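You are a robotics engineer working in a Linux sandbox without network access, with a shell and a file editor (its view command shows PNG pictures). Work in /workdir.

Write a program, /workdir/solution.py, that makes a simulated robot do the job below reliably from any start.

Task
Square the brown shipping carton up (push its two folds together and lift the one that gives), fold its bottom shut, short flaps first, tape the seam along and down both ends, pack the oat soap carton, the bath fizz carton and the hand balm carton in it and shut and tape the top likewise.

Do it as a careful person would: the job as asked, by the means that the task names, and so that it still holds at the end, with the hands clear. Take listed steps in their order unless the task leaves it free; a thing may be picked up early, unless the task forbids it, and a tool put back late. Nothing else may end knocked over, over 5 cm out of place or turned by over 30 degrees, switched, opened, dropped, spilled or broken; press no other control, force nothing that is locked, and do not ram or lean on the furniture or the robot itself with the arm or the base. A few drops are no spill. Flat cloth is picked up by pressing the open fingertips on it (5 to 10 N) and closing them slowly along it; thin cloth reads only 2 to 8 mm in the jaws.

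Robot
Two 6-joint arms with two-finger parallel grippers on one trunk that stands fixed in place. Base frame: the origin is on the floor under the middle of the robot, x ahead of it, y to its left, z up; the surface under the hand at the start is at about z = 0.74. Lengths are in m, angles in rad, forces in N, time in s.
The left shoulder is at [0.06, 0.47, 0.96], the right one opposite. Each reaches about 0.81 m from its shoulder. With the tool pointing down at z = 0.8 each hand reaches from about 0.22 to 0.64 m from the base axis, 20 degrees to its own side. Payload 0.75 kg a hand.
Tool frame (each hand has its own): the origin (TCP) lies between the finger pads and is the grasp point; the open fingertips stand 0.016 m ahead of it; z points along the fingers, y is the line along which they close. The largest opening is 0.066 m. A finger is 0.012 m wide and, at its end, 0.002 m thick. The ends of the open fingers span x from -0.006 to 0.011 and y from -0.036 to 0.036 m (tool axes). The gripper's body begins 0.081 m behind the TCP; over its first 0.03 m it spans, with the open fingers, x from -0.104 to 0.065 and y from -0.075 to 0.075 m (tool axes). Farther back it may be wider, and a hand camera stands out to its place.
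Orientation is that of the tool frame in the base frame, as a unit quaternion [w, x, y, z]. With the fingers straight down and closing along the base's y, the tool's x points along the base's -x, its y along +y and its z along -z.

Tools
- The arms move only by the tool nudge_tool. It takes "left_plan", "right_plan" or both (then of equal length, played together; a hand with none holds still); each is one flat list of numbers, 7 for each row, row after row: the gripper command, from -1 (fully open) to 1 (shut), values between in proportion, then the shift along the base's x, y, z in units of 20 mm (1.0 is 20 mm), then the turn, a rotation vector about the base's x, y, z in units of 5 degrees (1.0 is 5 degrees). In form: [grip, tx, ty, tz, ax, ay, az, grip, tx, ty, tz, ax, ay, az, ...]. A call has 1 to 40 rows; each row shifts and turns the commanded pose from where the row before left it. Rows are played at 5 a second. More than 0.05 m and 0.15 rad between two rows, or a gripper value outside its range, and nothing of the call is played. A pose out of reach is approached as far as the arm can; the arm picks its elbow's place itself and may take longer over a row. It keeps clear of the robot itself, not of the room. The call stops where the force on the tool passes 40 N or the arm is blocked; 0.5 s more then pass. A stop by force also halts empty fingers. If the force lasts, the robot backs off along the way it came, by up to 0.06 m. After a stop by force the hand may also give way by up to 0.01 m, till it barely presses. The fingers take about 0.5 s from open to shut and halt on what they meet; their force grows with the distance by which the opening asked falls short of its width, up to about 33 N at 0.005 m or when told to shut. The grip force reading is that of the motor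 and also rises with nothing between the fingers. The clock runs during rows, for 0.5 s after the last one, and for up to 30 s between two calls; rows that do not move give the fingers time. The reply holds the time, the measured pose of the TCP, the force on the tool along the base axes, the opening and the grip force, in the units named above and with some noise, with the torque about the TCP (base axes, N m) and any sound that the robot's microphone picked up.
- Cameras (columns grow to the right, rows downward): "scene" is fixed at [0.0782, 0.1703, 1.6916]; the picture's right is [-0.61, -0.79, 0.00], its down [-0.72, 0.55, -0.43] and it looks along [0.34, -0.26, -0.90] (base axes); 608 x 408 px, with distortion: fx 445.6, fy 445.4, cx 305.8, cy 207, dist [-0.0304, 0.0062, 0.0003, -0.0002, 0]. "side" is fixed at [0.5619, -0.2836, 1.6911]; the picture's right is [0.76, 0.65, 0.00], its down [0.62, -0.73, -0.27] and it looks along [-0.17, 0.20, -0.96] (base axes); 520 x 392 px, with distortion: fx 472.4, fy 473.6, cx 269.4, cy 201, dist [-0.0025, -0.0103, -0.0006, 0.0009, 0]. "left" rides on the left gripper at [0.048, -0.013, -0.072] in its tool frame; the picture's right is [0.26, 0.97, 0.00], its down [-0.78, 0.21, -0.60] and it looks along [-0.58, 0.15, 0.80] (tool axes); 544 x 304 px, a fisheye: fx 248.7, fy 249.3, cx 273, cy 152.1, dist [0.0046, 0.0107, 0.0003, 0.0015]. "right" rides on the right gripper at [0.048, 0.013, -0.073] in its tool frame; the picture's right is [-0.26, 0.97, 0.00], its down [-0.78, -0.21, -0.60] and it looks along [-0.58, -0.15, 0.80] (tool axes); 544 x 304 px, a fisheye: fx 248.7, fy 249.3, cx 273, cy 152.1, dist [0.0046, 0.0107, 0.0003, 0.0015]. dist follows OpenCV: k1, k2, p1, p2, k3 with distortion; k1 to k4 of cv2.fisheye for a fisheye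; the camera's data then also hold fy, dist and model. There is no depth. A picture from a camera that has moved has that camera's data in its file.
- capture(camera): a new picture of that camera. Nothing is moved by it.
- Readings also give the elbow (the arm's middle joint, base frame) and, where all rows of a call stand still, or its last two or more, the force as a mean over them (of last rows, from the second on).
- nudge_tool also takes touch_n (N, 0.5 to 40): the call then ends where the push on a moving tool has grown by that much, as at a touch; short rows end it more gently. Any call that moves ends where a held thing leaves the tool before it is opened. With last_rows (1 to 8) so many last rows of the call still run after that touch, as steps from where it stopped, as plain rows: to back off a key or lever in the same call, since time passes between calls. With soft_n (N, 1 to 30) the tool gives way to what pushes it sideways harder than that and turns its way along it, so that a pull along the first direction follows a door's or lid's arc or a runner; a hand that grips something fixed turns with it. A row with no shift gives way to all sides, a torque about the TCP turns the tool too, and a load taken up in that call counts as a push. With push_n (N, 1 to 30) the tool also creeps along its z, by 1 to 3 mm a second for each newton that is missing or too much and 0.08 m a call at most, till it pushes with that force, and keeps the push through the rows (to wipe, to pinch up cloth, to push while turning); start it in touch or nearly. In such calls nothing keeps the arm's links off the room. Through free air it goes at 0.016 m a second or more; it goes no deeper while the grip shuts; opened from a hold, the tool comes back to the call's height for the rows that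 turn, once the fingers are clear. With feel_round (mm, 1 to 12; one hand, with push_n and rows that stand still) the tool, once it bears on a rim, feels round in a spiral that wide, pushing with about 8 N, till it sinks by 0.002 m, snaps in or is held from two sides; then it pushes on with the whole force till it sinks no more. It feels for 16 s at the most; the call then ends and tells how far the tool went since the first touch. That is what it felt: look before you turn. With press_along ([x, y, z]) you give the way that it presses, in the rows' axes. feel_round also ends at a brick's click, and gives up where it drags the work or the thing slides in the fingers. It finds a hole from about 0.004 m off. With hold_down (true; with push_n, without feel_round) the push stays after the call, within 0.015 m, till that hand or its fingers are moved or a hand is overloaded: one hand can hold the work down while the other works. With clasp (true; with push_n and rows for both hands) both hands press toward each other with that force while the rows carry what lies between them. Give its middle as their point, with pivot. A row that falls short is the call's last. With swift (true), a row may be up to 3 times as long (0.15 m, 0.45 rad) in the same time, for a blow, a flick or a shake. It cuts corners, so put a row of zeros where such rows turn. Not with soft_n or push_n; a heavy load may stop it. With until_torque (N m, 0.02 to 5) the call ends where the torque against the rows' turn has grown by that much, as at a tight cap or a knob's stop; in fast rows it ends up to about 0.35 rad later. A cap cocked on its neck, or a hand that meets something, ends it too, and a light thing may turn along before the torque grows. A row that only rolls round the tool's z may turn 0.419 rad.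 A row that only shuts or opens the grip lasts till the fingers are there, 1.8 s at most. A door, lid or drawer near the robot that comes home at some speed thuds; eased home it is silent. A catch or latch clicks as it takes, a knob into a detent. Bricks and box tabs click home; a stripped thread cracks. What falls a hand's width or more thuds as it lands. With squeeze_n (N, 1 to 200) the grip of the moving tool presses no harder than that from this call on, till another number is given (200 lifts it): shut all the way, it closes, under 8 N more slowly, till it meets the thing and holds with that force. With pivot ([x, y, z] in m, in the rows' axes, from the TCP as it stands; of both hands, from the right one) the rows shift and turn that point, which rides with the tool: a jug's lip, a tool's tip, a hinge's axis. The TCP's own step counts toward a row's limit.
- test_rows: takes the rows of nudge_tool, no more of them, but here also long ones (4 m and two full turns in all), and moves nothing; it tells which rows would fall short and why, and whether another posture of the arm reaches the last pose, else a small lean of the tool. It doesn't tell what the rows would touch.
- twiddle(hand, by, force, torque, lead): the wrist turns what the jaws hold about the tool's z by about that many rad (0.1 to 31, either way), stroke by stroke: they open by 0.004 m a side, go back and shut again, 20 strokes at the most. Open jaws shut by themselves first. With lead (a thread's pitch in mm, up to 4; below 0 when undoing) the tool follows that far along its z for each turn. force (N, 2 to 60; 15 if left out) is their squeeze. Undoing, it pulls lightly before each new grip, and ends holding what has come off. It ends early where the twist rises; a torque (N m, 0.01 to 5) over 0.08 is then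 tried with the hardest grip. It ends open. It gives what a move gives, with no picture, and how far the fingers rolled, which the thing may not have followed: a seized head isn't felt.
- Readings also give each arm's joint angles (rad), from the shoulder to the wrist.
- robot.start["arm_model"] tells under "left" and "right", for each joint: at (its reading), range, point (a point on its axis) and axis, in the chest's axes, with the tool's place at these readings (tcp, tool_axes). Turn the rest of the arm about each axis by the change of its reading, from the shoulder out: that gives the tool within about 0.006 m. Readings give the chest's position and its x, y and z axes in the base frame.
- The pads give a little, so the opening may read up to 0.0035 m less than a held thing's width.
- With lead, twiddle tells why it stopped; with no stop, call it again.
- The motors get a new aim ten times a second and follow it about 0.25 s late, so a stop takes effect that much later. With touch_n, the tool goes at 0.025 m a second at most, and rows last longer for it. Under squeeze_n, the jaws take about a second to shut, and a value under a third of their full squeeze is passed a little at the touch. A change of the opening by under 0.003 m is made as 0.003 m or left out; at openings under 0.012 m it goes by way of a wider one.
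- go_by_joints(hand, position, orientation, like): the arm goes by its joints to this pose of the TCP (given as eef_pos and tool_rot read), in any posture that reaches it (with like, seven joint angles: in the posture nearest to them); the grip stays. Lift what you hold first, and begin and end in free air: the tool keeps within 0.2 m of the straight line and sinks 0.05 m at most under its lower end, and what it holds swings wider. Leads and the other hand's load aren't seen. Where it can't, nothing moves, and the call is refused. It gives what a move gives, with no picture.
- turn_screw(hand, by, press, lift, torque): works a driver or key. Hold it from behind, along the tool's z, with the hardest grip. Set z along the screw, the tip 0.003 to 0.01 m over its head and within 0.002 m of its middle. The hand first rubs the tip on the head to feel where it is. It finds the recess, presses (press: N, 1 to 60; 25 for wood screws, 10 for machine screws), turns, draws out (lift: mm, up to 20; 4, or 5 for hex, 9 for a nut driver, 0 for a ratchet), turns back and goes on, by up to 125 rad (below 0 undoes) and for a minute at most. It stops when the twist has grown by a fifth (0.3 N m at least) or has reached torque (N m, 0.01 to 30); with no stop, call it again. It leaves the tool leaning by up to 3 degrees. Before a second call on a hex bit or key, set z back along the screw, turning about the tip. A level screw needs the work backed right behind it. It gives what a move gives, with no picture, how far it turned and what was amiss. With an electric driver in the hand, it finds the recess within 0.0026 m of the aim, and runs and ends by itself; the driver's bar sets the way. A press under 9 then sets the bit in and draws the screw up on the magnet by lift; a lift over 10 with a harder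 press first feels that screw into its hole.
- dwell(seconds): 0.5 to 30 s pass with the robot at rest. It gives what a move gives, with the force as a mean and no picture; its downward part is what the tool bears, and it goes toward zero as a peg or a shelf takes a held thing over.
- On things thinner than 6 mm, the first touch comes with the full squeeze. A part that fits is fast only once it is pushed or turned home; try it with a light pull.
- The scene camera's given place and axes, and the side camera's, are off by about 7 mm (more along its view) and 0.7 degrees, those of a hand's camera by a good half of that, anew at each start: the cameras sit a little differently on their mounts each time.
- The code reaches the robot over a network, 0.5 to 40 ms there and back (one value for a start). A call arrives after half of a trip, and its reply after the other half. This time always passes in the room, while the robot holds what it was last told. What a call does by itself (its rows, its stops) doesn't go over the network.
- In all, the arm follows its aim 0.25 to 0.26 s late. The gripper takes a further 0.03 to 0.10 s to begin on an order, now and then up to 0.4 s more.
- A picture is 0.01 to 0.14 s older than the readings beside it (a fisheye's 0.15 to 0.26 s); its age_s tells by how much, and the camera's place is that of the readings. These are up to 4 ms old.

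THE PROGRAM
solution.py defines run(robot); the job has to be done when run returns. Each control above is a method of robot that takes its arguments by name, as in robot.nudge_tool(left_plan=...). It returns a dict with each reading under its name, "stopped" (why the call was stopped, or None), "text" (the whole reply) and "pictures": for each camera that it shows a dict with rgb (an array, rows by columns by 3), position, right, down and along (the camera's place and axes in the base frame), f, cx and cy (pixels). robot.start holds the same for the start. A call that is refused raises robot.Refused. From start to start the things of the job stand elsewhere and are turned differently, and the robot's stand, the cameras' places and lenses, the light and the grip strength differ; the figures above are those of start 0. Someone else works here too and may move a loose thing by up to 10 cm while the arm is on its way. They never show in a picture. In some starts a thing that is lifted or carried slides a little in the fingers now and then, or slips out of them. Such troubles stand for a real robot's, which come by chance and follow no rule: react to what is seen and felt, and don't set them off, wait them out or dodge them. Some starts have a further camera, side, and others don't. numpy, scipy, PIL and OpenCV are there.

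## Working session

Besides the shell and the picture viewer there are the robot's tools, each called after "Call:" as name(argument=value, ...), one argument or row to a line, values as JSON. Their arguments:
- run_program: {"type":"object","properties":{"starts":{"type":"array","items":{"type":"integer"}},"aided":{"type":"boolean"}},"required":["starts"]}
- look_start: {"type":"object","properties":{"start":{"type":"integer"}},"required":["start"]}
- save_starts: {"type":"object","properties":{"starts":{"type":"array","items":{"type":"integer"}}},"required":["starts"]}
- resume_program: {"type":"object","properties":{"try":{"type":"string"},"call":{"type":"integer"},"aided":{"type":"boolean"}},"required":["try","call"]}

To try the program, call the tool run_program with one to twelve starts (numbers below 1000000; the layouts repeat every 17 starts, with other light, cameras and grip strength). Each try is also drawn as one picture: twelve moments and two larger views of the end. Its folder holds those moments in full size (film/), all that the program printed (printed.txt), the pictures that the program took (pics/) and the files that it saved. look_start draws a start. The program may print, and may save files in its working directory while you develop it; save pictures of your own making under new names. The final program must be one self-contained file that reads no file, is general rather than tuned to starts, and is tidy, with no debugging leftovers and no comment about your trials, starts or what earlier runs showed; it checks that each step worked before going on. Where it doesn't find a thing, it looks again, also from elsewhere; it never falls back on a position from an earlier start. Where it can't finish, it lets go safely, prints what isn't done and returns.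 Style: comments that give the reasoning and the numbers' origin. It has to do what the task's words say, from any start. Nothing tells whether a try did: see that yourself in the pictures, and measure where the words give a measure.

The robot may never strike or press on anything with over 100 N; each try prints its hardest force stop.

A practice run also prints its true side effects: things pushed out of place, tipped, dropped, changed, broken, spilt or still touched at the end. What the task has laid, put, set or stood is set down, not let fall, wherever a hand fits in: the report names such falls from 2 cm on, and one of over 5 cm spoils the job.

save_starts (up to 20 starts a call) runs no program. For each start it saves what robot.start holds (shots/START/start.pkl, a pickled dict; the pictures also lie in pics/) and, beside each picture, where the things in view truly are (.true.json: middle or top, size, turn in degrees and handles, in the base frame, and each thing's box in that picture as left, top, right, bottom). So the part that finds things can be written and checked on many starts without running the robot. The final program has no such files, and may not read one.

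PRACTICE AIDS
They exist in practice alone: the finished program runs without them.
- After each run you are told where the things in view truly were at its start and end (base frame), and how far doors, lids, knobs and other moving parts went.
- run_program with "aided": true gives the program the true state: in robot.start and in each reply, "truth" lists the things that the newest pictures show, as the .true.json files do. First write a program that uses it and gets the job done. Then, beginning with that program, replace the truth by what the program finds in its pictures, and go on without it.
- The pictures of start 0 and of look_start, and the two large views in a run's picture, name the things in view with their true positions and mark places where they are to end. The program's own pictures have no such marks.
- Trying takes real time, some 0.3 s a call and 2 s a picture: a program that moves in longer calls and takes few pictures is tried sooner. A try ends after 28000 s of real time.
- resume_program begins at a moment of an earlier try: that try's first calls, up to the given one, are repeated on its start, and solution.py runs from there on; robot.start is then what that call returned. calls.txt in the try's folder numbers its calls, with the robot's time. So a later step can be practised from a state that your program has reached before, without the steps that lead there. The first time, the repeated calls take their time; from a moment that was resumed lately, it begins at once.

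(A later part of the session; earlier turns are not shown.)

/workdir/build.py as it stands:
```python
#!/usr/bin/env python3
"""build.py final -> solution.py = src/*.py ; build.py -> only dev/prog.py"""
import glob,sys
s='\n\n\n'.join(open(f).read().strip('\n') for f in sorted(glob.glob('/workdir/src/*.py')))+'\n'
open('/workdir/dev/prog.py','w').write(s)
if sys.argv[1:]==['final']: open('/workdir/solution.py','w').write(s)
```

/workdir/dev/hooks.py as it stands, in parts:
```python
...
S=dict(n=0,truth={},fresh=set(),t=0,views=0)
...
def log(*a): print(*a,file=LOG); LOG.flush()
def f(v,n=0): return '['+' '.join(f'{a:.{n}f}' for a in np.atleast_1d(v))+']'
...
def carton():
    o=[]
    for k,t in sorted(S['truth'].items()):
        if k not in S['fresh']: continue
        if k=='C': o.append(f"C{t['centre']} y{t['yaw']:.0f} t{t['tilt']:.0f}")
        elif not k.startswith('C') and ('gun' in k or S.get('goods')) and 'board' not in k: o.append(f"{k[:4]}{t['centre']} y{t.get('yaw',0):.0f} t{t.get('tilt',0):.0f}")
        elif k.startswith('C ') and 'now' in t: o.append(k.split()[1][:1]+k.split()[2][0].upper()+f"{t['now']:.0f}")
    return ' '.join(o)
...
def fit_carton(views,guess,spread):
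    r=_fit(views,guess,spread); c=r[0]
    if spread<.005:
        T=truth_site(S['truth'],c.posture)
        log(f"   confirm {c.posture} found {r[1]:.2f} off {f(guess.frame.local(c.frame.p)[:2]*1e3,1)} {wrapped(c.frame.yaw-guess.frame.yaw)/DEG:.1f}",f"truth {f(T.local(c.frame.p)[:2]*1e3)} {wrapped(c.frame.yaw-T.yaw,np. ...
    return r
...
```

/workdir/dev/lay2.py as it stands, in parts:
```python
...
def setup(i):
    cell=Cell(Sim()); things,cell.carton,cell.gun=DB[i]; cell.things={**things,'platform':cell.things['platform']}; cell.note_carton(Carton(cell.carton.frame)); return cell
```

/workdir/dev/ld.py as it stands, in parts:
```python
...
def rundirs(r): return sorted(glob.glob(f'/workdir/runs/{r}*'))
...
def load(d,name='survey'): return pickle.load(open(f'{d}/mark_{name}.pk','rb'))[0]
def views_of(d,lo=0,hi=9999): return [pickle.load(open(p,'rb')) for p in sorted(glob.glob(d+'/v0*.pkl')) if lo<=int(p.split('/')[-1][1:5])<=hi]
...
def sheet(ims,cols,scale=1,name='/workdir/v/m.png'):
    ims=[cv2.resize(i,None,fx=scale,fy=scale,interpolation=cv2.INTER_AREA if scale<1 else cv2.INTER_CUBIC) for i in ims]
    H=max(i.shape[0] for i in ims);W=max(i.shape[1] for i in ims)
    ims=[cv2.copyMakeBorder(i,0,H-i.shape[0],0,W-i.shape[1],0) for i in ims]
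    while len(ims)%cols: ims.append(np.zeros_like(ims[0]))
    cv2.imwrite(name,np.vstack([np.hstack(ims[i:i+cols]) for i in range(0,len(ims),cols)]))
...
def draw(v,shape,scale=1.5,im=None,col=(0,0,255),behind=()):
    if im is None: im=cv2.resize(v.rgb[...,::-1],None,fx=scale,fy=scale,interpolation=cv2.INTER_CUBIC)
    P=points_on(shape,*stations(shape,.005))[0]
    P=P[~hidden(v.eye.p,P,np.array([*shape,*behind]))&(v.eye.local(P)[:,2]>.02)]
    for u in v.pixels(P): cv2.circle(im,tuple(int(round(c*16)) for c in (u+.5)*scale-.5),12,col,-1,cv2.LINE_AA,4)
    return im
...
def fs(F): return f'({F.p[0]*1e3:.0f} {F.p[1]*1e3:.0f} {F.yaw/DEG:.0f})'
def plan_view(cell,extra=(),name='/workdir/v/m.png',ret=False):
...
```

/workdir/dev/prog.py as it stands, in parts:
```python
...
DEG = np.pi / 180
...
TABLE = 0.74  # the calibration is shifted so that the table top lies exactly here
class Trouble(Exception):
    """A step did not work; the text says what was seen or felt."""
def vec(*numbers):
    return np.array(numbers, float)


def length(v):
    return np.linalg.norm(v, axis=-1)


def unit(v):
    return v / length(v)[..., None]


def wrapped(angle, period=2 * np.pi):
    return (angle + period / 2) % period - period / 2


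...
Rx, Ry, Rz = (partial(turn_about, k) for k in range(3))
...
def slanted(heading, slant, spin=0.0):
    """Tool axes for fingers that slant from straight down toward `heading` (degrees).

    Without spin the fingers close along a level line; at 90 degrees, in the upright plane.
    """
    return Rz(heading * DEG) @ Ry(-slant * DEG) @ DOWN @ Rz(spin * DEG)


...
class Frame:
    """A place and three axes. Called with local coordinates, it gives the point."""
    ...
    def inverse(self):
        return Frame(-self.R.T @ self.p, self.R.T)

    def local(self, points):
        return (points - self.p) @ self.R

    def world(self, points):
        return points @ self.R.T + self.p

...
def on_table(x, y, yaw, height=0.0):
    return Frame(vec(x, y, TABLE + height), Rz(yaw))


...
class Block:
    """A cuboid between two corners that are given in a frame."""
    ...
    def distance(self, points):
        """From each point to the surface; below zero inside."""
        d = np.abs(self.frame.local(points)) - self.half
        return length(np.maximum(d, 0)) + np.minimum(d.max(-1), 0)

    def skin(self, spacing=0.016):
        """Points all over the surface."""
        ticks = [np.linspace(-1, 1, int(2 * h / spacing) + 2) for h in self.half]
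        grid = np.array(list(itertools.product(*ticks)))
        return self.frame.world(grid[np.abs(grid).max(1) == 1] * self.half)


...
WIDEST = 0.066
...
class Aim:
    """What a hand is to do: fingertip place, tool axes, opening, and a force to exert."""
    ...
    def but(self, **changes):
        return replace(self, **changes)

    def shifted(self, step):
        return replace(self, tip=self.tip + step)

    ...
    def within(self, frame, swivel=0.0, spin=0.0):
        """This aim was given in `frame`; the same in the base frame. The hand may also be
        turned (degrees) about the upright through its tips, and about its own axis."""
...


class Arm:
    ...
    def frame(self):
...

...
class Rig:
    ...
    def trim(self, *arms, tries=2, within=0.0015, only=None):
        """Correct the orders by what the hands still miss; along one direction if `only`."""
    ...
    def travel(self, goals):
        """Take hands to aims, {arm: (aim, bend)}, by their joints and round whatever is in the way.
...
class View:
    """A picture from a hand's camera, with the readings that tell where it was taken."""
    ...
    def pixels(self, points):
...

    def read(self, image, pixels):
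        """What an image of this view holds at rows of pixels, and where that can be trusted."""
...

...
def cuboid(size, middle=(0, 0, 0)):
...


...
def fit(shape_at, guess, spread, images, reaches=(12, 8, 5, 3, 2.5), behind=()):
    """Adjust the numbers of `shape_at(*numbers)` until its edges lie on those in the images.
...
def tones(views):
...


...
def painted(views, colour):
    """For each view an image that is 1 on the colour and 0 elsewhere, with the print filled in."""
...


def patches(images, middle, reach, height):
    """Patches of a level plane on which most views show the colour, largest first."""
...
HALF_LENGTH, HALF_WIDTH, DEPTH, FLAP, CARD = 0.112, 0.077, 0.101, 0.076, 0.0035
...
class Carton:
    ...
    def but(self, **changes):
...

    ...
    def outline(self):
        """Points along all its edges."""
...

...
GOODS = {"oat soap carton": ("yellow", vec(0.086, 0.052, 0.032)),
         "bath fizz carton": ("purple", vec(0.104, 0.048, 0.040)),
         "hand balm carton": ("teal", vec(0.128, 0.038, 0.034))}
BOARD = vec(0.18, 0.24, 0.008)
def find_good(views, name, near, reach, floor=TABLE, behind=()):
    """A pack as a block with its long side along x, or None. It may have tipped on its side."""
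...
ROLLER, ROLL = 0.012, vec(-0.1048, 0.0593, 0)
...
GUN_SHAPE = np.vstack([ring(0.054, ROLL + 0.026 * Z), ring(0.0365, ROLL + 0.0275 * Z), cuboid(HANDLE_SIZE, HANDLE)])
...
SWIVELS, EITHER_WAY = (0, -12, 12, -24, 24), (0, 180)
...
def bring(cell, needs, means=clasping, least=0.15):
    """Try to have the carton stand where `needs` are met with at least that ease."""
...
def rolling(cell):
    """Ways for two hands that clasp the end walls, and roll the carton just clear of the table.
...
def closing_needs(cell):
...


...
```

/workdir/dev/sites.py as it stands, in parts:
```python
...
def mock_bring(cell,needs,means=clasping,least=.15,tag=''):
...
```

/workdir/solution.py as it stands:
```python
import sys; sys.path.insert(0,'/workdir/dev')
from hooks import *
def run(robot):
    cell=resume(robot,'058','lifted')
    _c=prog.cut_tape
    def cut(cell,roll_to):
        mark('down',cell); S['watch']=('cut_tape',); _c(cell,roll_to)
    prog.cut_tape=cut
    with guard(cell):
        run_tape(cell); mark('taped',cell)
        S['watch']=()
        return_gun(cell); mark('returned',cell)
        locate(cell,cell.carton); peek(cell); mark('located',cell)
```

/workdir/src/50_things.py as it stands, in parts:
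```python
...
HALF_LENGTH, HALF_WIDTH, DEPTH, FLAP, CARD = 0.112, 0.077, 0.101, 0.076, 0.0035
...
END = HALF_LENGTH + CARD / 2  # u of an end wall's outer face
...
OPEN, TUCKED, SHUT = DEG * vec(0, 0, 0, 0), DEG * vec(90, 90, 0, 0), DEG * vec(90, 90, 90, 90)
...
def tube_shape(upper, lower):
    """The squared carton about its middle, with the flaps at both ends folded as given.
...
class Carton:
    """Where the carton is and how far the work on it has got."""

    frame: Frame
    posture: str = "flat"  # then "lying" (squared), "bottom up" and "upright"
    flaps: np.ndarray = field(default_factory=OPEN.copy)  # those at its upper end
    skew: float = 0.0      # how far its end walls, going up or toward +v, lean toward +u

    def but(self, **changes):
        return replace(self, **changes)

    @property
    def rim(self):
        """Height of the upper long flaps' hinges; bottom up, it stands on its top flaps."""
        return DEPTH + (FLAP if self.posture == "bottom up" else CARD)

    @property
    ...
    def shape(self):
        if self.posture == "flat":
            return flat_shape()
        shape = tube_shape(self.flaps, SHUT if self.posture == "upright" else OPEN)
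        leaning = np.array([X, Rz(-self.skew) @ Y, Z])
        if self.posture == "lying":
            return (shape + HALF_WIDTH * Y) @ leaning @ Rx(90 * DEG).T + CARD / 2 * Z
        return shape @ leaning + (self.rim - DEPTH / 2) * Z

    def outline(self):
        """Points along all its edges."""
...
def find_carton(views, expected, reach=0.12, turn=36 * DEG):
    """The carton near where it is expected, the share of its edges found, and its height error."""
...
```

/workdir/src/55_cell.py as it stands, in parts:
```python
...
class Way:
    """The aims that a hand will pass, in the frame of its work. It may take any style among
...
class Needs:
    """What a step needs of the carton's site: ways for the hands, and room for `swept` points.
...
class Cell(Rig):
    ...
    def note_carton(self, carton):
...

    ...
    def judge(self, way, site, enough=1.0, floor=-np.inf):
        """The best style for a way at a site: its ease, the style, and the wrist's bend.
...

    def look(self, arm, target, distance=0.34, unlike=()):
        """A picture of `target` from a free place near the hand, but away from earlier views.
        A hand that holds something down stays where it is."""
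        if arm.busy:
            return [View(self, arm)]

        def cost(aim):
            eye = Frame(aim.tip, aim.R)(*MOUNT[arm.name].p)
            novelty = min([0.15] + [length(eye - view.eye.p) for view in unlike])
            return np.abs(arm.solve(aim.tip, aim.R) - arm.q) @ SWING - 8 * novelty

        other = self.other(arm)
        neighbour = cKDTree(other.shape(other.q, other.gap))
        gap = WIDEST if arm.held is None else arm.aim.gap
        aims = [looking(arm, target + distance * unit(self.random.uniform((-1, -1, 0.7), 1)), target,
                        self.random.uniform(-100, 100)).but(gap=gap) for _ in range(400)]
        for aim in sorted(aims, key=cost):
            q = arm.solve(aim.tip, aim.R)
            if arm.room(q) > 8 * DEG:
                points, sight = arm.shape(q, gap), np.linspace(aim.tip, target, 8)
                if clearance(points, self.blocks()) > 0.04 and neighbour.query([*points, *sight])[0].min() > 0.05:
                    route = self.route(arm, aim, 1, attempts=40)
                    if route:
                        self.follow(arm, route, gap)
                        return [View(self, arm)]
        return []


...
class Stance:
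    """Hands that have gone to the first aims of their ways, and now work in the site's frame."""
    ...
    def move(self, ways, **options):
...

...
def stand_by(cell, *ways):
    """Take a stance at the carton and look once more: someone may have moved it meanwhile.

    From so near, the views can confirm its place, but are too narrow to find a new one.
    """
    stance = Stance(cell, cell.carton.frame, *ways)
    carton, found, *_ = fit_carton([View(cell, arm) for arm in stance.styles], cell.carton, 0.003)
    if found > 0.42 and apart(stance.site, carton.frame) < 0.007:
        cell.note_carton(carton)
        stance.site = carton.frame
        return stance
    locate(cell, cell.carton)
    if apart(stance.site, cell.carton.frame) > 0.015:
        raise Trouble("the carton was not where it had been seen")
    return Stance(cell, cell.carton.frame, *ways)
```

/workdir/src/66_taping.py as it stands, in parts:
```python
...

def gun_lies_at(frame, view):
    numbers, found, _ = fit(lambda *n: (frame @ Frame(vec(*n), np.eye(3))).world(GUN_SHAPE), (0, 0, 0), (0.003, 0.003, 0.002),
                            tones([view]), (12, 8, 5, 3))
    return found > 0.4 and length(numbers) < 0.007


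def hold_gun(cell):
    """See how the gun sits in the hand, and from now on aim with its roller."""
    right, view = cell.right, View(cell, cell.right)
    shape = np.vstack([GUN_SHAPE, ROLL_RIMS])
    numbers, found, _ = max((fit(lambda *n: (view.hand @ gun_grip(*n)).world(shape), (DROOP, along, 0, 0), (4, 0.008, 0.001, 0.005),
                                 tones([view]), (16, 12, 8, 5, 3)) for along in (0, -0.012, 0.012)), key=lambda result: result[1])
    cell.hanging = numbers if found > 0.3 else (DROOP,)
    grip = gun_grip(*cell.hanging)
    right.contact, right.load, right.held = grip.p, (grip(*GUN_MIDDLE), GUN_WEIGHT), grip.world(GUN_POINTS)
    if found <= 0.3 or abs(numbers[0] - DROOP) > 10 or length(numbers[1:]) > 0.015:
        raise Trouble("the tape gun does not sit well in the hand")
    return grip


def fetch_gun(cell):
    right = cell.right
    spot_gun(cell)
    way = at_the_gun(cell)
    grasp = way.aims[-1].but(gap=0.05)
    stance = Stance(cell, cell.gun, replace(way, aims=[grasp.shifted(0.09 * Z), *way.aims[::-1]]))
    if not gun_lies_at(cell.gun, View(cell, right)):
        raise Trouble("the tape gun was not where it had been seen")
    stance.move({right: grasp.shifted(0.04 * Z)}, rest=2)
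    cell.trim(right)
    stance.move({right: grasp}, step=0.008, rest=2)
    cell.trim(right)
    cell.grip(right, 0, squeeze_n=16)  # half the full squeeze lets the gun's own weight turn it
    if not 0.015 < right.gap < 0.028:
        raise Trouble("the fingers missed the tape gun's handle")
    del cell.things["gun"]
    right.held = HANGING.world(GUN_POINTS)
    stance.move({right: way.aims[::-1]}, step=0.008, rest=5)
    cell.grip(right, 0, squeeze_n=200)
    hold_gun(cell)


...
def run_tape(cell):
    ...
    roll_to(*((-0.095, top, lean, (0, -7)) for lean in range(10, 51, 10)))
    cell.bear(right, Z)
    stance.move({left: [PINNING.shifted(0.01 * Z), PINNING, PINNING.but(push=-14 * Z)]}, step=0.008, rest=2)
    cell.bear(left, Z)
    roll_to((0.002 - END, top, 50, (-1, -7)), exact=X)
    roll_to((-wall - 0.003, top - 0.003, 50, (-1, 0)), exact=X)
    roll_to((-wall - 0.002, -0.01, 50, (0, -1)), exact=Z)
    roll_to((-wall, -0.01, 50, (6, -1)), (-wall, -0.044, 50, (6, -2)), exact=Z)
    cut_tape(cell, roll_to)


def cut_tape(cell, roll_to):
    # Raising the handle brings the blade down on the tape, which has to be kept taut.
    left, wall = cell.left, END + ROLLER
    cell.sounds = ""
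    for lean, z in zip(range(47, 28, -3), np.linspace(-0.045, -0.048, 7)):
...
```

View /workdir/v/m.png

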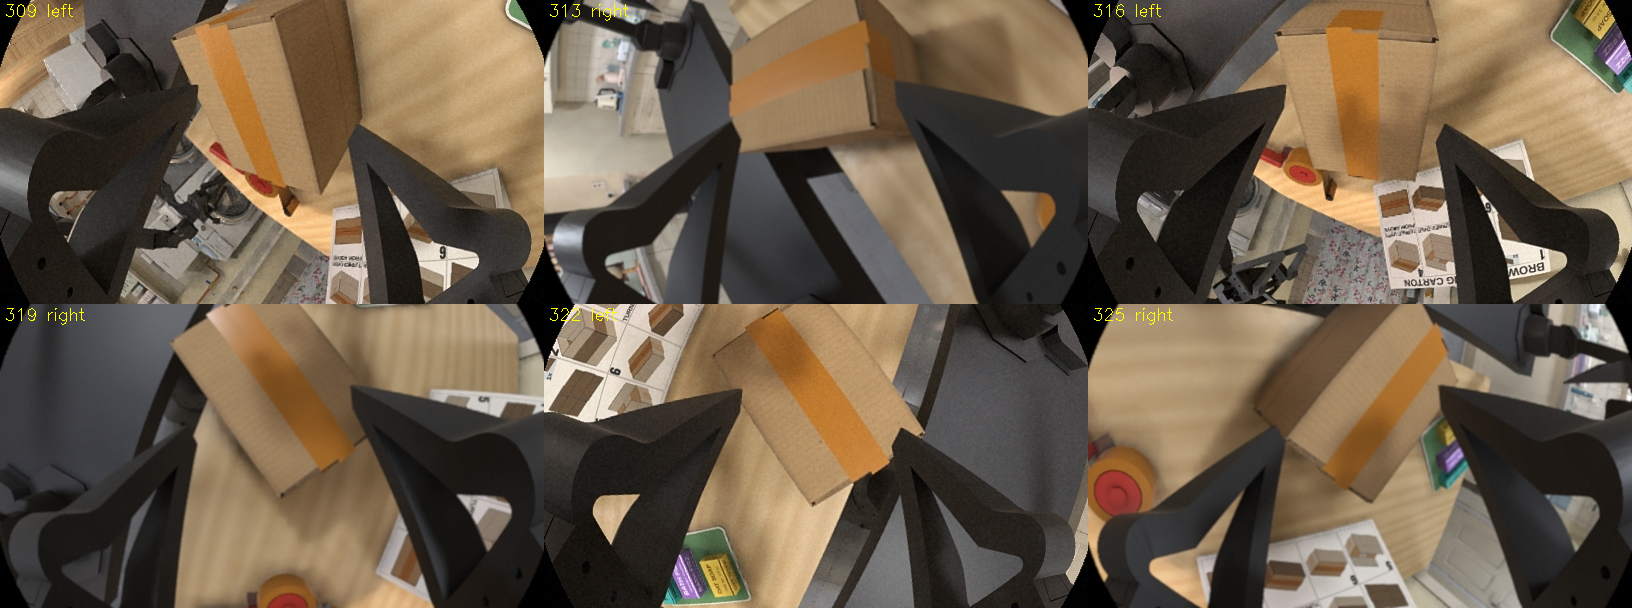

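```bash
cd /workdir && python3 - <<'E'
p='src/50_things.py'; s=open(p).read()
s=s.replace('''    skew: float = 0.0      # how far its end walls, going up or toward +v, lean toward +u
''','''    skew: float = 0.0      # how far its end walls, going up or toward +v, lean toward +u
    taped: bool = False    # at its upper end, so that no flap shows
''')
s=s.replace('''        shape = tube_shape(self.flaps, SHUT if self.posture == "upright" else OPEN)
        leaning = np.array([X, Rz(-self.skew) @ Y, Z])
''','''        leaning = np.array([X, Rz(-self.skew) @ Y, Z])
        if self.taped:
            size = vec(2 * END, 2 * HALF_WIDTH + CARD, self.rim + CARD / 2)
            return cuboid(size, size * Z / 2) @ leaning
        shape = tube_shape(self.flaps, SHUT if self.posture == "upright" else OPEN)
''')
open(p,'w').write(s)
E
./build.py; cat > /tmp/t.py <<'E'
exec(open('/workdir/dev/ld.py').read())
d=rundirs('061')[0]; cell=load(d,'returned'); V=views_of(d,300,330)
S['truth']=V[0].truth
c0=Carton(cell.carton.frame,'bottom up',SHUT,cell.carton.skew,True)
for vs in (V[:2],V[2:4],V[4:],V[:4],V):
    c,found,h=prog.find_carton(vs,c0,.06)
    print(len(vs),round(found,2),fs(c.frame),round(h*1e3,1),round(c.skew/DEG,1))
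M=c.mouth
path=[(-END-.001,z,-X) for z in np.arange(-.07,0,.005)]+[(u,.003,Z) for u in np.arange(-.11,.111,.02)]+[(END+.001,z,X) for z in np.arange(-.005,-.075,-.005)]
for u,z,n in path:
    o=[]
    for v in V:
        P=M.world(np.array([[u,y,z] for y in (-.05,-.04,-.01,0,.01,.04,.05)]))
        w,ok=v.read(v.warmth,v.pixels(P)[None]); w=w[0]; ok=ok[0]
        cs=unit(v.eye.p-P[3])@(M.R@n)
        o.append(f'{np.median(w[2:5]):.2f}/{np.median(w[[0,1,5,6]]):.2f}' if ok[2:5].all() and cs>.15 else '    -    ')
    print(f'{u*1e3:5.0f}{z*1e3:5.0f}',*o)
sheet([draw(v,c.frame.world(c.shape()),1) for v in V],3)
E
python3 /tmp/t.py
```

```text
2 0.76 (345 -136 -34) -1.7 0.5
2 0.69 (345 -135 -33) -1.3 2.4
2 0.75 (346 -134 -33) -0.4 2.6
4 0.71 (345 -136 -33) -1.7 1.2
6 0.74 (345 -135 -33) -0.5 2.2
 -115  -70     -         -     0.54/0.53     -         -         -    
 -115  -65     -         -     0.55/0.53     -         -         -    
 -115  -60     -         -     0.57/0.54     -         -         -    
 -115  -55     -         -     0.70/0.54     -         -         -    
 -115  -50     -         -     1.03/0.55     -         -         -    
 -115  -45     -         -     1.25/0.55     -         -         -    
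 -115  -40     -         -     1.32/0.56     -         -         -    
 -115  -35     -         -     1.31/0.55     -         -         -    
 -115  -30     -         -     1.30/0.54     -         -         -    
 -115  -25     -         -     1.31/0.55     -         -         -    
 -115  -20     -         -     1.35/0.54     -         -         -    
 -115  -15     -         -     1.36/0.54     -         -         -    
 -115  -10     -         -     1.34/0.53     -         -         -    
 -115   -5     -         -     1.38/0.53     -         -         -    
 -115    0     -         -     1.39/0.51     -         -         -    
 -110    3 0.81/0.48     -     1.08/0.50     -     0.92/0.35 0.91/0.37
  -90    3 0.95/0.51 0.75/0.44 1.26/0.51 0.50/0.22 1.07/0.51 1.08/0.44
  -70    3 1.05/0.51 0.75/0.45 1.27/0.50 0.64/0.45 1.14/0.52 1.08/0.45
  -50    3 1.14/0.52 0.74/0.45 1.25/0.53 0.80/0.46 1.18/0.52 1.11/0.45
  -30    3 1.20/0.52 0.74/0.46 1.30/0.53 1.01/0.47 1.21/0.53 1.14/0.46
  -10    3 1.25/0.52 0.74/0.46 1.23/0.54 1.12/0.47 1.22/0.53 1.15/0.46
   10    3 1.24/0.52 0.76/0.46 1.17/0.55 1.17/0.49 1.25/0.53 1.17/0.46
   30    3 1.29/0.53 0.80/0.46 1.17/0.56 1.16/0.50 1.25/0.53 1.20/0.46
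   50    3 1.28/0.53 0.84/0.46 1.17/0.55 1.16/0.50 1.23/0.55 1.21/0.48
   70    3 1.25/0.53 0.91/0.46 1.15/0.55 1.18/0.47 1.22/0.57 1.18/0.48
   90    3 1.27/0.52 0.99/0.46 1.16/0.56 1.18/0.46 1.17/0.57 1.17/0.48
  110    3 1.22/0.77 1.03/0.44 1.11/0.53 1.15/0.45 1.11/0.33 1.11/0.46
  115   -5     -     1.04/0.56     -         -         -         -    
  115  -10     -     1.13/0.61     -         -         -         -    
  115  -15     -     1.12/0.64     -         -         -         -    
  115  -20     -     1.12/0.64     -         -         -         -    
  115  -25     -     1.12/0.64     -         -         -         -    
  115  -30     -     1.12/0.65     -         -         -         -    
  115  -35     -     1.10/0.65     -         -         -         -    
  115  -40     -     1.09/0.65     -         -         -         -    
  115  -45     -     1.11/0.61     -         -         -         -    
  115  -50     -     1.10/0.54     -         -         -         -    
  115  -55     -     1.07/0.43     -         -         -         -    
  115  -60     -     0.95/0.37     -         -         -         -    
  115  -65     -     0.76/0.36     -         -         -         -    
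  115  -70     -     0.67/0.36     -         -         -         -    
```

```bash
cd /workdir; grep -n -i -B1 -A28 "pack" dev/proto.py | head -110; cat dev/lay2.py; cat dev/sites.py; cat dev/sim.py
```

```text
import pickle
from prog import *
from sim import Sim
DB=pickle.load(open('/workdir/dev/layouts.pk','rb'))
def setup(i):
    cell=Cell(Sim()); things,cell.carton,cell.gun=DB[i]; cell.things={**things,'platform':cell.things['platform']}; cell.note_carton(Carton(cell.carton.frame)); return cell
exec(open('/workdir/dev/ld.py').read())
from lay2 import *
def mock_bring(cell,needs,means=clasping,least=.15,tag=''):
    o=''
    for _ in range(5):
        now=cell.ease(needs,cell.carton.frame)
        site,best=choose_site(cell,needs,means) if now<.7 else (None,0)
        if now>max(least,.6*best) or best<least: break
        cell.note_carton(cell.carton.but(frame=site)); o+='>'
    e=cell.ease(needs,cell.carton.frame)
    print(f' {tag}{o}{fs(cell.carton.frame)} {e:.2f}',why(cell,needs,cell.carton.frame) if e<.5 else '',f'[best {best:.2f}]' if e<least else '',end='',flush=True); return e>least
for i in map(int,sys.argv[1:]):
    cell=setup(i); print(i,end=':'); t=time.time()
    n=squaring_needs(cell)
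    if not mock_bring(cell,n,dragging,.4,'sq'):
        mock_bring(cell,Needs(clasping(cell,cell.carton.frame),Carton(BASE).outline(),n.usual),dragging,tag='dr'); mock_bring(cell,n,tag='sq')
    cell.note_carton(Carton(cell.carton.frame,'lying',skew=5*DEG)); mock_bring(cell,rolling(cell),tag='roll')
    cell.note_carton(Carton(cell.carton.frame@Frame(vec(.007,-.02,0),np.eye(3)),'bottom up')); mock_bring(cell,closing_needs(cell),tag='close')
    cell.note_carton(cell.carton.but(flaps=SHUT)); mock_bring(cell,rolling(cell),tag='turn')
    cell.note_carton(Carton(cell.carton.frame,'upright')); mock_bring(cell,closing_needs(cell),tag='close')
    print(f' {time.time()-t:.0f}s')
"""a robot that does just what it is told (for dry runs)"""
from prog import *
class Sim:
    class Refused(Exception): pass
    def __init__(s,rig=None):
        s.arms=[Arm('left'),Arm('right')]; s.gap={}
        for i,a in enumerate(s.arms):
            a.angles=rig.arms[i].angles.copy() if rig else a.solve(vec(.33,-.15*a.side,1.),DOWN); a.ordered=rig.arms[i].ordered if rig else a.links(a.angles)[0]; a.gap=rig.arms[i].gap if rig else .066
        s.start=s.reply()
    def reply(s):
        r={'time':0,'stopped':None,'text':''}
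        for a in s.arms: r.update({a.name+'_eef_pos':tcp_of(a.links(a.angles)[0]),a.name+'_wrist_force':[0,0,0],a.name+'_width':a.gap,a.name+'_joint angles':np.insert(a.angles,2,0)})
        return r
    def nudge_tool(s,**k):
        for a in s.arms:
            rows=np.reshape(k.get(a.name+'_plan',[]),(-1,7)); assert len(rows)<=40
            for row in rows:
                assert length(row[1:4])*.02<.05 and length(row[4:])*5*DEG<.15,row
                R=turned(row[4:]*5*DEG)@a.ordered.R; a.ordered=Frame(tcp_of(a.ordered)+row[1:4]*.02+.016*R[:,2],R); a.gap=(1-row[0])*.033
                a.angles=min((a.solve(a.ordered.p,R,b) for b in (1,-1)),key=lambda q:np.abs(q-a.angles).sum())
        return s.reply()
    def dwell(s,**k): return s.reply()
    def go_by_joints(s,hand,position,orientation,like):
        a=s.arms[hand=='right']; a.angles=np.delete(like,2); a.ordered=a.links(a.angles)[0]; return s.reply()
    def capture(s,camera): return dict(s.reply(),pictures={camera:dict(rgb=np.zeros((304,544,3),np.uint8),f=249,fy=249,cx=273,cy=152,dist=[0]*4)})
```

```bash
cd /workdir && grep -n -i "soap\|stag\|relay\|place" dev/*.py | grep -v "^dev/prog" | cut -c1-220 | head -20; cat > /tmp/t.py <<'E'
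exec(open('/workdir/dev/ld.py').read())
from lay2 import *
ims=[]
for i in range(17):
    cell=setup(i); G={n:cell.things[n][0] for n in GOODS}
    print(i,'C',fs(cell.carton.frame),*[n[:4]+fs(g.frame) for n,g in G.items()],'board',fs(cell.things['board'][0].frame),'gun',fs(cell.gun),'leaf',f(cell.things['leaflet'][0].frame.p*1e3))
    if i in (0,1,2,8,11,13): ims.append(cv2.putText(plan_view(cell,ret=True),str(i),(10,30),0,1,(0,0,255),2))
sheet(ims,3,.6)
E
python3 /tmp/t.py
```

```text
dev/bot.py:30:        for t in r.get('truth') or []: k=t['name'].replace('brown shipping carton','C').strip(); s.truth[k]=t; s.fresh.add(k)
dev/bot.py:68:            s.log(f'#{s.n} {tag} t{s.t:.0f}',' | '.join(s.state(h) for h in part),why[11:80].replace('the force on the tool','F'),*extra)
dev/cal.py:10:    """true camera place and axes; x = 6 joint offsets, mount shift, mount turn"""
dev/cal.py:41:    def place():
dev/cal.py:47:        place(); I=[];Jx=[];Ba=[];Bb=[]
dev/cal.py:55:            place(); C=A([v['c'] for v in views]); Rc=A([v['Rc'] for v in views]); G=A([v['G'] for v in views])
dev/drv.py:13:        for t in r.get('truth') or []: s.truth[t['name'].replace('brown shipping carton','C').strip()]=t
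dev/fitm2.py:10:for nme in ('oat soap carton','bath fizz carton','hand balm carton'):
dev/hooks.py:28:    for t in r.get('truth') or []: n=t['name'].replace('brown shipping carton','C').strip(); S['truth'][n]=t; S['fresh'].add(n)
dev/hooks.py:34:        for t in p.get('truth') or []: n=t['name'].replace('brown shipping carton','C').strip(); S['truth'][n]=t; S['fresh'].add(n)
dev/lay.py:7:        for t in d: T[t['name'].replace('brown shipping carton','C')]=t
dev/lay.py:17:        print(i,'C',f('C'),'| gun',f(g),'| brd',f('green work board'),'| s',f('oat soap carton'),'f',f('bath fizz carton'),'b',f('hand balm carton'),[(k[-8:],f(k),T[k]['size']) for k in o])
dev/tcal.py:14:    idx=rng.choice(30,k,replace=False); W=[V[2*i+j] for i in idx for j in (0,1)]
dev/tcal.py:24:    for nme in ('oat soap carton','bath fizz carton','hand balm carton'):
dev/tg.py:12:    for nme in ('oat soap carton','bath fizz carton','hand balm carton'):
0 C (378 -53 -85) oat (447 170 -113) bath(378 215 67) hand(302 242 67) board (377 209 67) gun (609 -527 1) leaf [737 -90 846]
1 C (404 -140 -52) oat (574 207 -35) bath(516 150 -35) hand(474 81 -35) board (519 148 145) gun (648 -648 6) leaf [784 -268 849]
2 C (314 -236 -69) oat (344 67 104) bath(427 73 105) hand(503 97 105) board (423 76 105) gun (482 -649 7) leaf [689 -295 851]
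3 C (438 -174 -111) oat (604 170 -87) bath(522 180 -87) hand(443 171 -87) board (523 175 93) gun (729 -621 10) leaf [735 -197 852]
4 C (489 -208 -84) oat (483 93 -109) bath(411 135 -109) hand(333 155 -109) board (410 127 72) gun (568 -642 6) leaf [808 -250 851]
5 C (496 -200 -85) oat (558 111 107) bath(476 102 107) hand(400 74 106) board (478 97 107) gun (779 -617 14) leaf [807 -146 852]
6 C (359 -246 -78) oat (327 124 -120) bath(389 69 60) hand(462 33 60) board (389 76 59) gun (653 -697 3) leaf [681 -304 848]
7 C (455 -163 -102) oat (479 94 -106) bath(406 130 -106) hand(326 147 -106) board (405 125 74) gun (598 -633 10) leaf [710 -201 849]
8 C (402 -78 -75) oat (409 249 -52) bath(483 288 -52) hand(543 341 -51) board (481 293 129) gun (619 -480 25) leaf [787 -149 849]
9 C (434 -185 -95) oat (419 219 -30) bath(365 156 -31) hand(328 84 -30) board (370 157 150) gun (559 -616 1) leaf [716 -196 852]
10 C (438 -119 -95) oat (346 272 -125) bath(403 212 54) hand(471 168 54) board (402 216 54) gun (646 -576 19) leaf [737 -113 850]
11 C (441 -160 -120) oat (301 86 108) bath(382 97 107) hand(457 126 -72) board (376 101 108) gun (579 -593 6) leaf [725 -160 848]
12 C (454 -172 -101) oat (420 48 -24) bath(467 117 -24) hand(496 193 -24) board (461 117 156) gun (707 -640 6) leaf [786 -204 846]
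13 C (468 -112 -105) oat (354 140 116) bath(432 162 -64) hand(502 201 -64) board (427 165 116) gun (581 -596 -7) leaf [744 -81 850]
14 C (429 -244 -113) oat (468 179 -47) bath(398 135 -47) hand(343 75 -47) board (403 133 133) gun (620 -589 25) leaf [740 -236 853]
15 C (341 -115 -116) oat (343 174 109) bath(425 185 108) hand(499 216 -71) board (419 189 109) gun (587 -694 -14) leaf [628 -237 850]
16 C (351 -189 -96) oat (526 87 -98) bath(448 114 -98) hand(367 121 -98) board (447 109 82) gun (616 -637 -1) leaf [666 -270 849]
```

View /workdir/v/m.png

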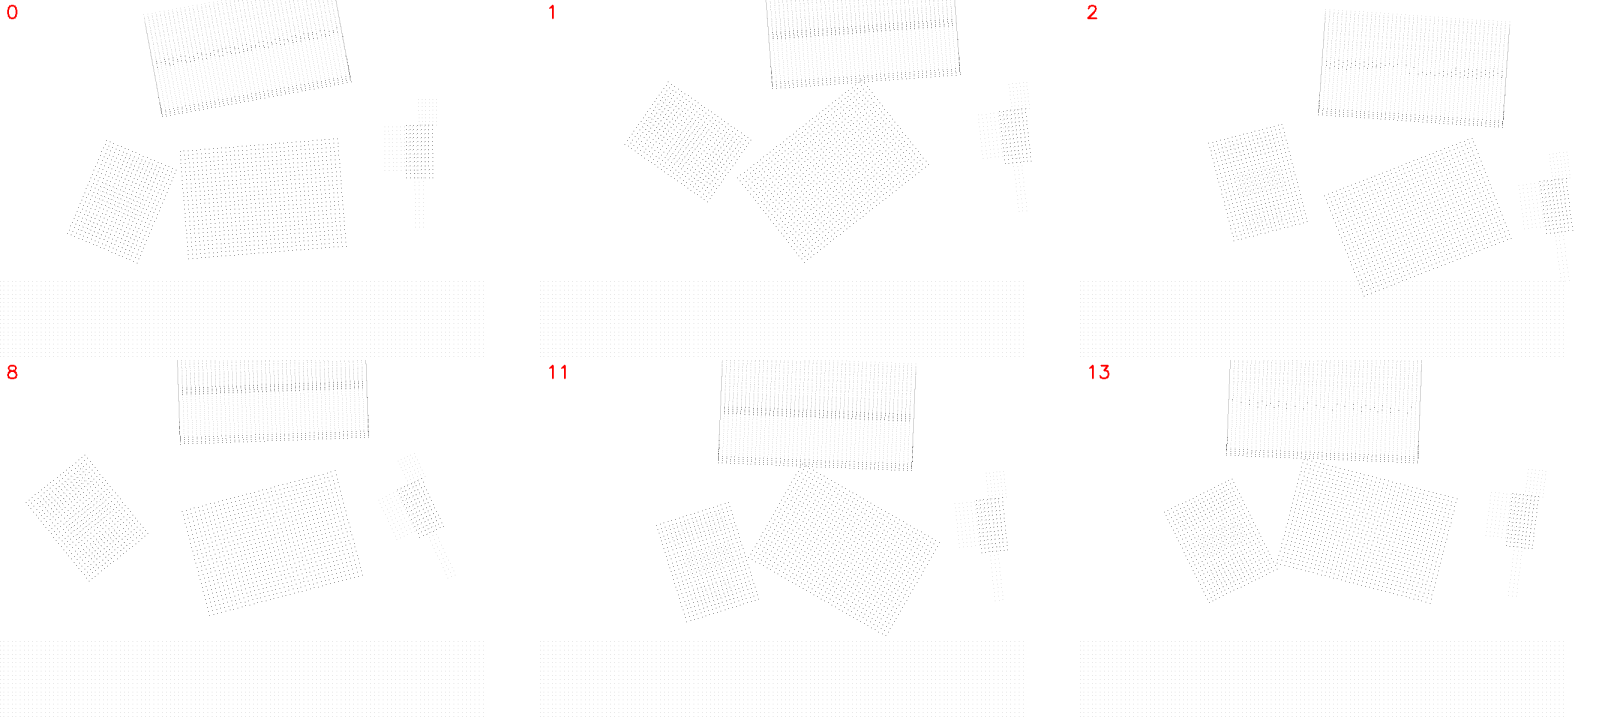

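```bash
cd /workdir && cat > src/68_packing.py <<'E'
# ======================================================================================
# Packing. Only the left hand reaches the goods and only the right one the carton's inside,
# so each pack is handed on by way of a spot on the table.
# ======================================================================================

STAGING = Frame(vec(-0.21, -0.03, 0), Rz(90 * DEG))  # in the carton's frame
GRIP_DEPTH = 0.012
GENTLY = 9  # newtons: a hard grip would dent the packs

# The hand (187 x 150 mm) is wider than the carton. Its rail goes in along u, and it slants so
# that the bracket stays above the far flap. That leaves room for two packs side by side, with
# the third on top, all clear of the circles that the short flaps will sweep.
# For each pack: the fingertips' place in the carton's frame, and the hand's slant.
BERTHS = {"oat soap carton": (vec(-0.029, 0.038, 0.042), 25),
          "bath fizz carton": (vec(0.028, 0.038, 0.043), 25),
          "hand balm carton": (vec(0.0, 0.016, 0.073), 10)}


def at_the_good(arm, name, half, slant, along=0.0):
    """The way down to a pack, in a frame at its middle. The first aim gives a good view of it."""
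    grip = Aim(vec(along, 0, half[2] - GRIP_DEPTH), slanted(0, slant), min(WIDEST, 2 * half[1] + 0.016))
    return Way(arm, [grip.shifted(grip.R @ vec(0.02, 0, -0.1)), grip.shifted(0.03 * Z), grip], touches=(name,))


def at_the_berth(cell, name, half):
    """The right hand's ways to the pack and into the carton. It grips the pack so far off its
    middle that this ends 6 mm short of the far wall."""
    tip, slant = BERTHS[name]
    along = max(0, tip[1] + half[0] + 0.006 - HALF_WIDTH + CARD / 2)
    aim = Aim(tip, slanted(90, slant))
    return (at_the_good(cell.right, name, half, slant, along),
            Way(cell.right, [aim.but(tip=vec(*tip[:2], 0.25)), aim.but(tip=vec(*tip[:2], 0.215)), aim]))


def packing_needs(cell):
    ways = []
    for name, (_, size) in GOODS.items():
        staged = Frame(STAGING(0, 0, size[2] / 2), STAGING.R)
        fetching, stowing = at_the_berth(cell, name, size / 2)
        ways += [stowing] + [replace(way, aims=[aim.within(staged) for aim in way.aims], touches=("carton", *GOODS))
                             for way in (fetching, replace(at_the_good(cell.left, name, size / 2, 15), swivels=EITHER_WAY))]
    spot = Block(vec(-0.075, -0.035, 0), vec(0.075, 0.035, 0.01), STAGING)
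    return Needs(ways, np.vstack([cell.carton.frame.local(cell.carton.outline()), spot.skin()]), on_table(0.37, -0.26, -90 * DEG))


def spot_good(cell, name):
    """Find a pack on the table, near where it was last: with the nearer hand, then with both."""
    near, views = cell.things[name][0].frame.p, []
    arms = sorted(cell.arms, key=lambda arm: length(arm.shoulder - near))
    floor = TABLE + BOARD[2] * (cell.things["board"][0].distance(near) < 0.03)
    for reach, lookers in (0.06, arms[:1] * 2), (0.15, arms), (0.25, arms), (0.4, arms):
        for arm in lookers:
            views += cell.look(arm, near, 0.2 + reach / 2, views)
        good = find_good(views, name, near, reach, floor, cell.carton.frame.world(cell.carton.shape()))
        if good:
            cell.things[name] = [good]
            return good
    raise Trouble(f"cannot find the {name}")


def either_end(cell, way, frame):
    """A pack is the same from both ends: the ease of the better one, and the frame turned to it."""
    return max(((min(1, cell.judge(way, site)[0]), site) for site in (frame, Frame(frame.p, frame.R @ Rz(np.pi)))),
               key=lambda choice: choice[0])


def pick_up(cell, name, way, site):
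    """Grip a pack and lift it. Returns its frame in the tool's axes."""
    arm, half = way.arm, cell.things[name][0].half
    stance = Stance(cell, site, way)
    stance.site = still_there(View(cell, arm), site, cuboid(2 * half), name)
    for aim, step in zip(way.aims[1:], (0.02, 0.008)):
        stance.move({arm: aim}, step=step, rest=2)
        cell.trim(arm)
    cell.grip(arm, 0, squeeze_n=GENTLY)
    if abs(arm.gap - 2 * half[1]) > 0.006:
        raise Trouble(f"the fingers missed the {name}")
    grip = arm.frame.inverse() @ stance.site
    arm.held = Block(-half, half, grip).skin()
    del cell.things[name]
    cell.move({arm: arm.aim.shifted(0.07 * Z)}, step=0.012)
    return grip


def put_down(cell, arm, name, half, grip):
    """Open the fingers just enough, and note where that leaves the pack."""
    cell.things[name] = [Block(-half, half, arm.frame @ grip)]
    arm.held = None
    cell.grip(arm, min(WIDEST, 2 * half[1] + 0.012))


def stage(cell, name):
    """The left hand takes a pack to the staging spot, with the least slant that reaches both."""
    left, good = cell.left, cell.things[name][0]
    spot = cell.carton.frame @ Frame(STAGING(0, 0, good.half[2]), STAGING.R)
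    choices = []
    for slant in 0, 15, 25, 35:
        way = at_the_good(left, name, good.half, slant)
        (first, source), (second, goal) = either_end(cell, way, good.frame), either_end(cell, way, spot)
        choices.append((min(first, second) - slant / 200, way, source, goal))
    _, way, source, goal = max(choices, key=lambda choice: choice[0])
    grip = pick_up(cell, name, way, source)
    _, near, down = (aim.but(gap=0) for aim in way.aims)
    held, left.held = left.held, None
    bend = cell.judge(way, goal)[2]
    left.held = held
    cell.travel({left: (down.shifted(0.07 * Z).within(goal), bend)})
    for aim, step in (near, 0.012), (down.shifted(0.001 * Z), 0.006):
        cell.move({left: aim.within(goal)}, step=step, rest=2)
        cell.trim(left)
    put_down(cell, left, name, good.half, grip)
    cell.move({left: left.aim.shifted(0.08 * Z)}, rest=0)


def stow(cell, name, fetching, stowing, site):
    """The right hand takes a pack into the carton."""
    right, half = cell.right, cell.things[name][0].half
    grip = pick_up(cell, name, fetching, site)
    View(cell, right)
    stance = stand_by(cell, stowing)
    View(cell, right)
    for aim, step in zip(stowing.aims[1:], (0.012, 0.008)):
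        stance.move({right: aim}, step=step, rest=2)
        cell.trim(right)
    put_down(cell, right, name, half, grip)
    stance.move({right: stowing.aims[0].but(gap=right.aim.gap)}, step=0.012, rest=0)


def lies_inside(cell, name):
    """Whether the pack's colour shows on the carton's floor, seen from straight above."""
    carton = cell.carton
    views = cell.look(cell.right, carton.frame(0, 0, 0.05), 0.3, cone=0.15)
    found = patches(painted(views, GOODS[name][0]), carton.frame.p, 0.12, TABLE + 0.05)
    return any((np.abs(carton.frame.local(patch.mean(0))[:2]) < (HALF_LENGTH, HALF_WIDTH)).all() for patch in found)


def pack(cell, name):
    bring(cell, packing_needs(cell))
    for _ in range(3):
        good = spot_good(cell, name)
        fetching, stowing = at_the_berth(cell, name, good.half)
        ease, site = either_end(cell, fetching, good.frame)
        if ease > 0.15:
            stow(cell, name, fetching, stowing, site)
            if lies_inside(cell, name):
                del cell.things[name]
                return
        else:
            stage(cell, name)
    raise Trouble(f"the {name} did not get into the carton")
E
python3 - <<'E'
p='/workdir/src/55_cell.py'; s=open(p).read()
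s=s.replace('''    def look(self, arm, target, distance=0.34, unlike=()):
        """A picture of `target` from a free place near the hand, but away from earlier views.
        A hand that holds something down stays where it is."""''','''    def look(self, arm, target, distance=0.34, unlike=(), side=Z, cone=1.2):
        """A picture of `target` from a free place near the hand, but away from earlier views.

        The place lies toward `side`, give or take `cone` as much sideways. A hand that holds
        something down stays where it is.
        """''')
s=s.replace("target + distance * unit(self.random.uniform((-1, -1, 0.7), 1)), target,","target + distance * unit(side + cone * self.random.uniform(-1, 1, 3) * (1, 1, 0)), target,")
s=s.replace('''    carton, found, *_ = fit_carton([View(cell, arm) for arm in stance.styles], cell.carton, 0.003)
''','''    views = [View(cell, arm) for arm in stance.styles if arm.held is None]
    views = views or cell.look(cell.left, cell.carton.outline().mean(0), 0.38)
    carton, found, *_ = fit_carton(views, cell.carton, 0.003)
''')
s+='''

def still_there(view, frame, shape, name):
    """A thing's frame, refined by a last view from near by; trouble if it has been moved."""
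    def frame_at(*numbers):
        return frame @ Frame(vec(*numbers[:3]), Rz(numbers[3]))

    numbers, found, _ = fit(lambda *n: frame_at(*n).world(shape), np.zeros(4), (0.003, 0.003, 0.001, DEG), tones([view]), (12, 8, 5, 3))
    if found < 0.4 or length(numbers[:3]) > 0.007:
        raise Trouble(f"the {name} was not where it had been seen")
    return frame_at(*numbers)
'''
open(p,'w').write(s)
p='/workdir/src/66_taping.py'; s=open(p).read()
a=s.index("def gun_lies_at"); b=s.index("def hold_gun")
s=s[:a]+s[b:]
s=s.replace('''    if not gun_lies_at(cell.gun, View(cell, right)):
        raise Trouble("the tape gun was not where it had been seen")
''','''    still_there(View(cell, right), cell.gun, GUN_SHAPE, "tape gun")
''')
s=s.replace('''    cut_tape(cell, roll_to)


def cut_tape(cell, roll_to):
    # Raising the handle brings the blade down on the tape, which has to be kept taut.
    left, wall = cell.left, END + ROLLER
''','''    # Raising the handle brings the blade down on the taut tape. Any lower on the wall, the
    # roll would meet the carton's edge first.
''')
s+='''

def tape_holds(cell):
    """Whether stuck tape, which is deep orange, covers the seam and 30 mm of both end walls."""
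    mouth, views = cell.carton.mouth, []
    for arm in cell.arms:
        views += cell.look(arm, mouth(arm.side * 0.07, 0, 0), 0.25, side=mouth.R @ vec(arm.side, 0, 1.1), cone=0.35)
    walls = [(vec(side * END, 0, -down), side * X) for side in (-1, 1) for down in (0.01, 0.02, 0.03)]
    for spot, normal in walls + [(vec(u, 0, CARD / 2), Z) for u in np.linspace(-0.1, 0.1, 11)]:
        across = mouth.world(spot + np.outer((-0.008, 0, 0.008, -0.05, -0.042, 0.042, 0.05), Y))
        contrasts = [0]
        for view in views:
            (warmth,), (valid,) = view.read(view.warmth, view.pixels(across)[None])
            if unit(view.eye.p - across[1]) @ mouth.R @ normal > 0.15 and valid[:3].all() and valid[3:].any():
                contrasts.append(np.median(warmth[:3]) - np.median(warmth[3:][valid[3:]]))
        if max(contrasts) < 0.2:
            return False
    return True
'''
open(p,'w').write(s)
p='/workdir/dev/hooks.py'; s=open(p).read()
s+='''
_st=prog.still_there
def still_there(view,frame,shape,name):
    try: r=_st(view,frame,shape,name)
    except Trouble:
        n,fd,_=fit(lambda *n:(frame@Frame(vec(*n[:3]),Rz(n[3]))).world(shape),np.zeros(4),(.003,.003,.001,DEG),tones([view]),(12,8,5,3)); log('   NOT there',name,f(n*1e3,1),round(fd,2)); raise
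    t=S['truth'].get(name); log('   there',name[:4],f(frame.local(r.p)*1e3,1),f"{wrapped(r.yaw-frame.yaw)/DEG:.1f}",*(['truth',f((r.p-t['centre'])*1e3),f"{wrapped(r.yaw-t['yaw']*DEG,np.pi)/DEG:.1f}"] if t else [])); return r
prog.still_there=still_there
'''
open(p,'w').write(s)
E
./build.py && cat > /tmp/t.py <<'E'
exec(open('/workdir/dev/sites.py').read().split("for i in map")[0])
for i in map(int,sys.argv[1:]):
    cell=setup(i); print(i,end=':'); t=time.time()
    cell.note_carton(Carton(on_table(.35,-.135,-33*DEG),'bottom up',SHUT,0,True)); mock_bring(cell,rolling(cell),tag='turn')
    cell.note_carton(Carton(cell.carton.frame,'upright')); mock_bring(cell,packing_needs(cell),tag='pack')
    for name in GOODS:
        good=cell.things[name][0]; spot=cell.carton.frame@Frame(STAGING(0,0,good.half[2]),STAGING.R)
        ch=[(min(either_end(cell,w,good.frame)[0],either_end(cell,w,spot)[0]),-s) for s in (0,15,25,35) for w in [at_the_good(cell.left,name,good.half,s)]]
        print(f' {name[:4]} {max(ch)[0]:.1f}@{-max(ch)[1]}',f"r{either_end(cell,at_the_berth(cell,name,good.half)[0],spot)[0]:.1f}",end=''); del cell.things[name]
    mock_bring(cell,closing_needs(cell),tag='close')
    print(f' {time.time()-t:.0f}s')
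E
(python3 /tmp/t.py 0 1 2 3 4 5 6 7 8 > /tmp/a.txt 2>&1 & python3 /tmp/t.py 9 10 11 12 13 14 15 16 > /tmp/b.txt 2>&1; wait; cat /tmp/a.txt /tmp/b.txt)
```

```text
0: turn>(349 -135 -85) 1.00   pack>(351 -153 -85) 1.00   oat  1.0@0 r1.0 bath 1.0@0 r1.0 hand 1.0@0 r1.0 close>(377 -124 -36) 0.88   4s
1: turn>(349 -135 -85) 1.00   pack>(349 -162 -85) 1.00   oat  1.0@0 r1.0 bath 1.0@0 r1.0 hand 1.0@0 r1.0 close>(377 -124 -36) 0.88   4s
2: turn>(341 -257 -92) 1.00   pack>(313 -298 -93) 0.81   oat  0.7@15 r1.0 bath 0.9@15 r1.0 hand 0.8@15 r1.0 close(313 -298 -93) -1.00 l1.0q3:-1.0 l3.2q3:-1.0 [best -0.00] 6s
3: turn>(349 -135 -85) 1.00   pack(349 -135 -85) 0.92   oat  0.5@25 r1.0 bath 1.0@0 r1.0 hand 1.0@0 r0.9 close>(362 -77 -46) 1.00   3s
4: turn>(356 -186 -84) 1.00   pack>(360 -222 -84) 1.00   oat  1.0@0 r1.0 bath 1.0@0 r1.0 hand 1.0@0 r1.0 close>(377 -124 -36) 0.88   5s
5: turn>(348 -172 -85) 1.00   pack>(334 -279 -89) 1.00   oat  0.7@15 r1.0 bath 1.0@15 r1.0 hand 1.0@15 r1.0 close>(378 -126 -36) 0.81   7s
6: turn>(329 -257 -91) 0.98   pack>(326 -285 -91) 1.00   oat  0.8@15 r1.0 bath 1.0@15 r1.0 hand 1.0@15 r1.0 close>(373 -130 -36) 0.67   10s
7: turn>(362 -193 -82) 1.00   pack>(359 -225 -82) 1.00   oat  1.0@0 r1.0 bath 1.0@0 r1.0 hand 1.0@0 r1.0 close>(377 -124 -36) 0.88   5s
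8: turn>(349 -135 -85) 1.00   pack(349 -135 -85) 0.92   oat  1.0@0 r1.0 bath 1.0@0 r1.0 hand 1.0@0 r0.9 close>(362 -77 -46) 1.00   3s
9: turn>(389 -146 -104) 1.00   pack>(362 -253 -104) 1.00   oat  0.6@15 r1.0 bath 1.0@15 r1.0 hand 1.0@15 r1.0 close>(377 -124 -36) 0.88   5s
10: turn>(349 -135 -85) 1.00   pack(349 -135 -85) 0.69   oat  1.0@0 r1.0 bath 1.0@0 r1.0 hand 1.0@0 r0.9 close>(377 -124 -36) 0.88   4s
11: turn>(470 -218 -86) 0.84   pack>(345 -280 -89) 1.00   oat  0.6@15 r1.0 bath 1.0@15 r1.0 hand 1.0@15 r1.0 close>(376 -136 -35) 0.73   8s
12: turn>(349 -135 -85) 1.00   pack>(352 -242 -85) 1.00   oat  1.0@0 r1.0 bath 1.0@0 r1.0 hand 1.0@0 r1.0 close>(377 -124 -36) 0.88   5s
13: turn>(365 -186 -82) 1.00   pack>(377 -228 -81) 1.00   oat  1.0@0 r1.0 bath 1.0@0 r1.0 hand 1.0@0 r1.0 close>(377 -124 -36) 0.88   6s
14: turn>(359 -259 -92) 1.00   pack>(357 -274 -93) 1.00   oat  0.7@15 r1.0 bath 1.0@15 r1.0 hand 1.0@15 r1.0 close>(376 -126 -36) 0.80   7s
15: turn>(361 -148 -82) 1.00   pack>(366 -193 -82) 1.00   oat  1.0@0 r1.0 bath 1.0@0 r1.0 hand 1.0@0 r1.0 close>(363 -79 -45) 1.00   5s
16: turn>(348 -219 -85) 1.00   pack>(348 -235 -86) 1.00   oat  0.7@15 r1.0 bath 1.0@0 r1.0 hand 1.0@0 r1.0 close>(377 -124 -36) 0.88   5s
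```

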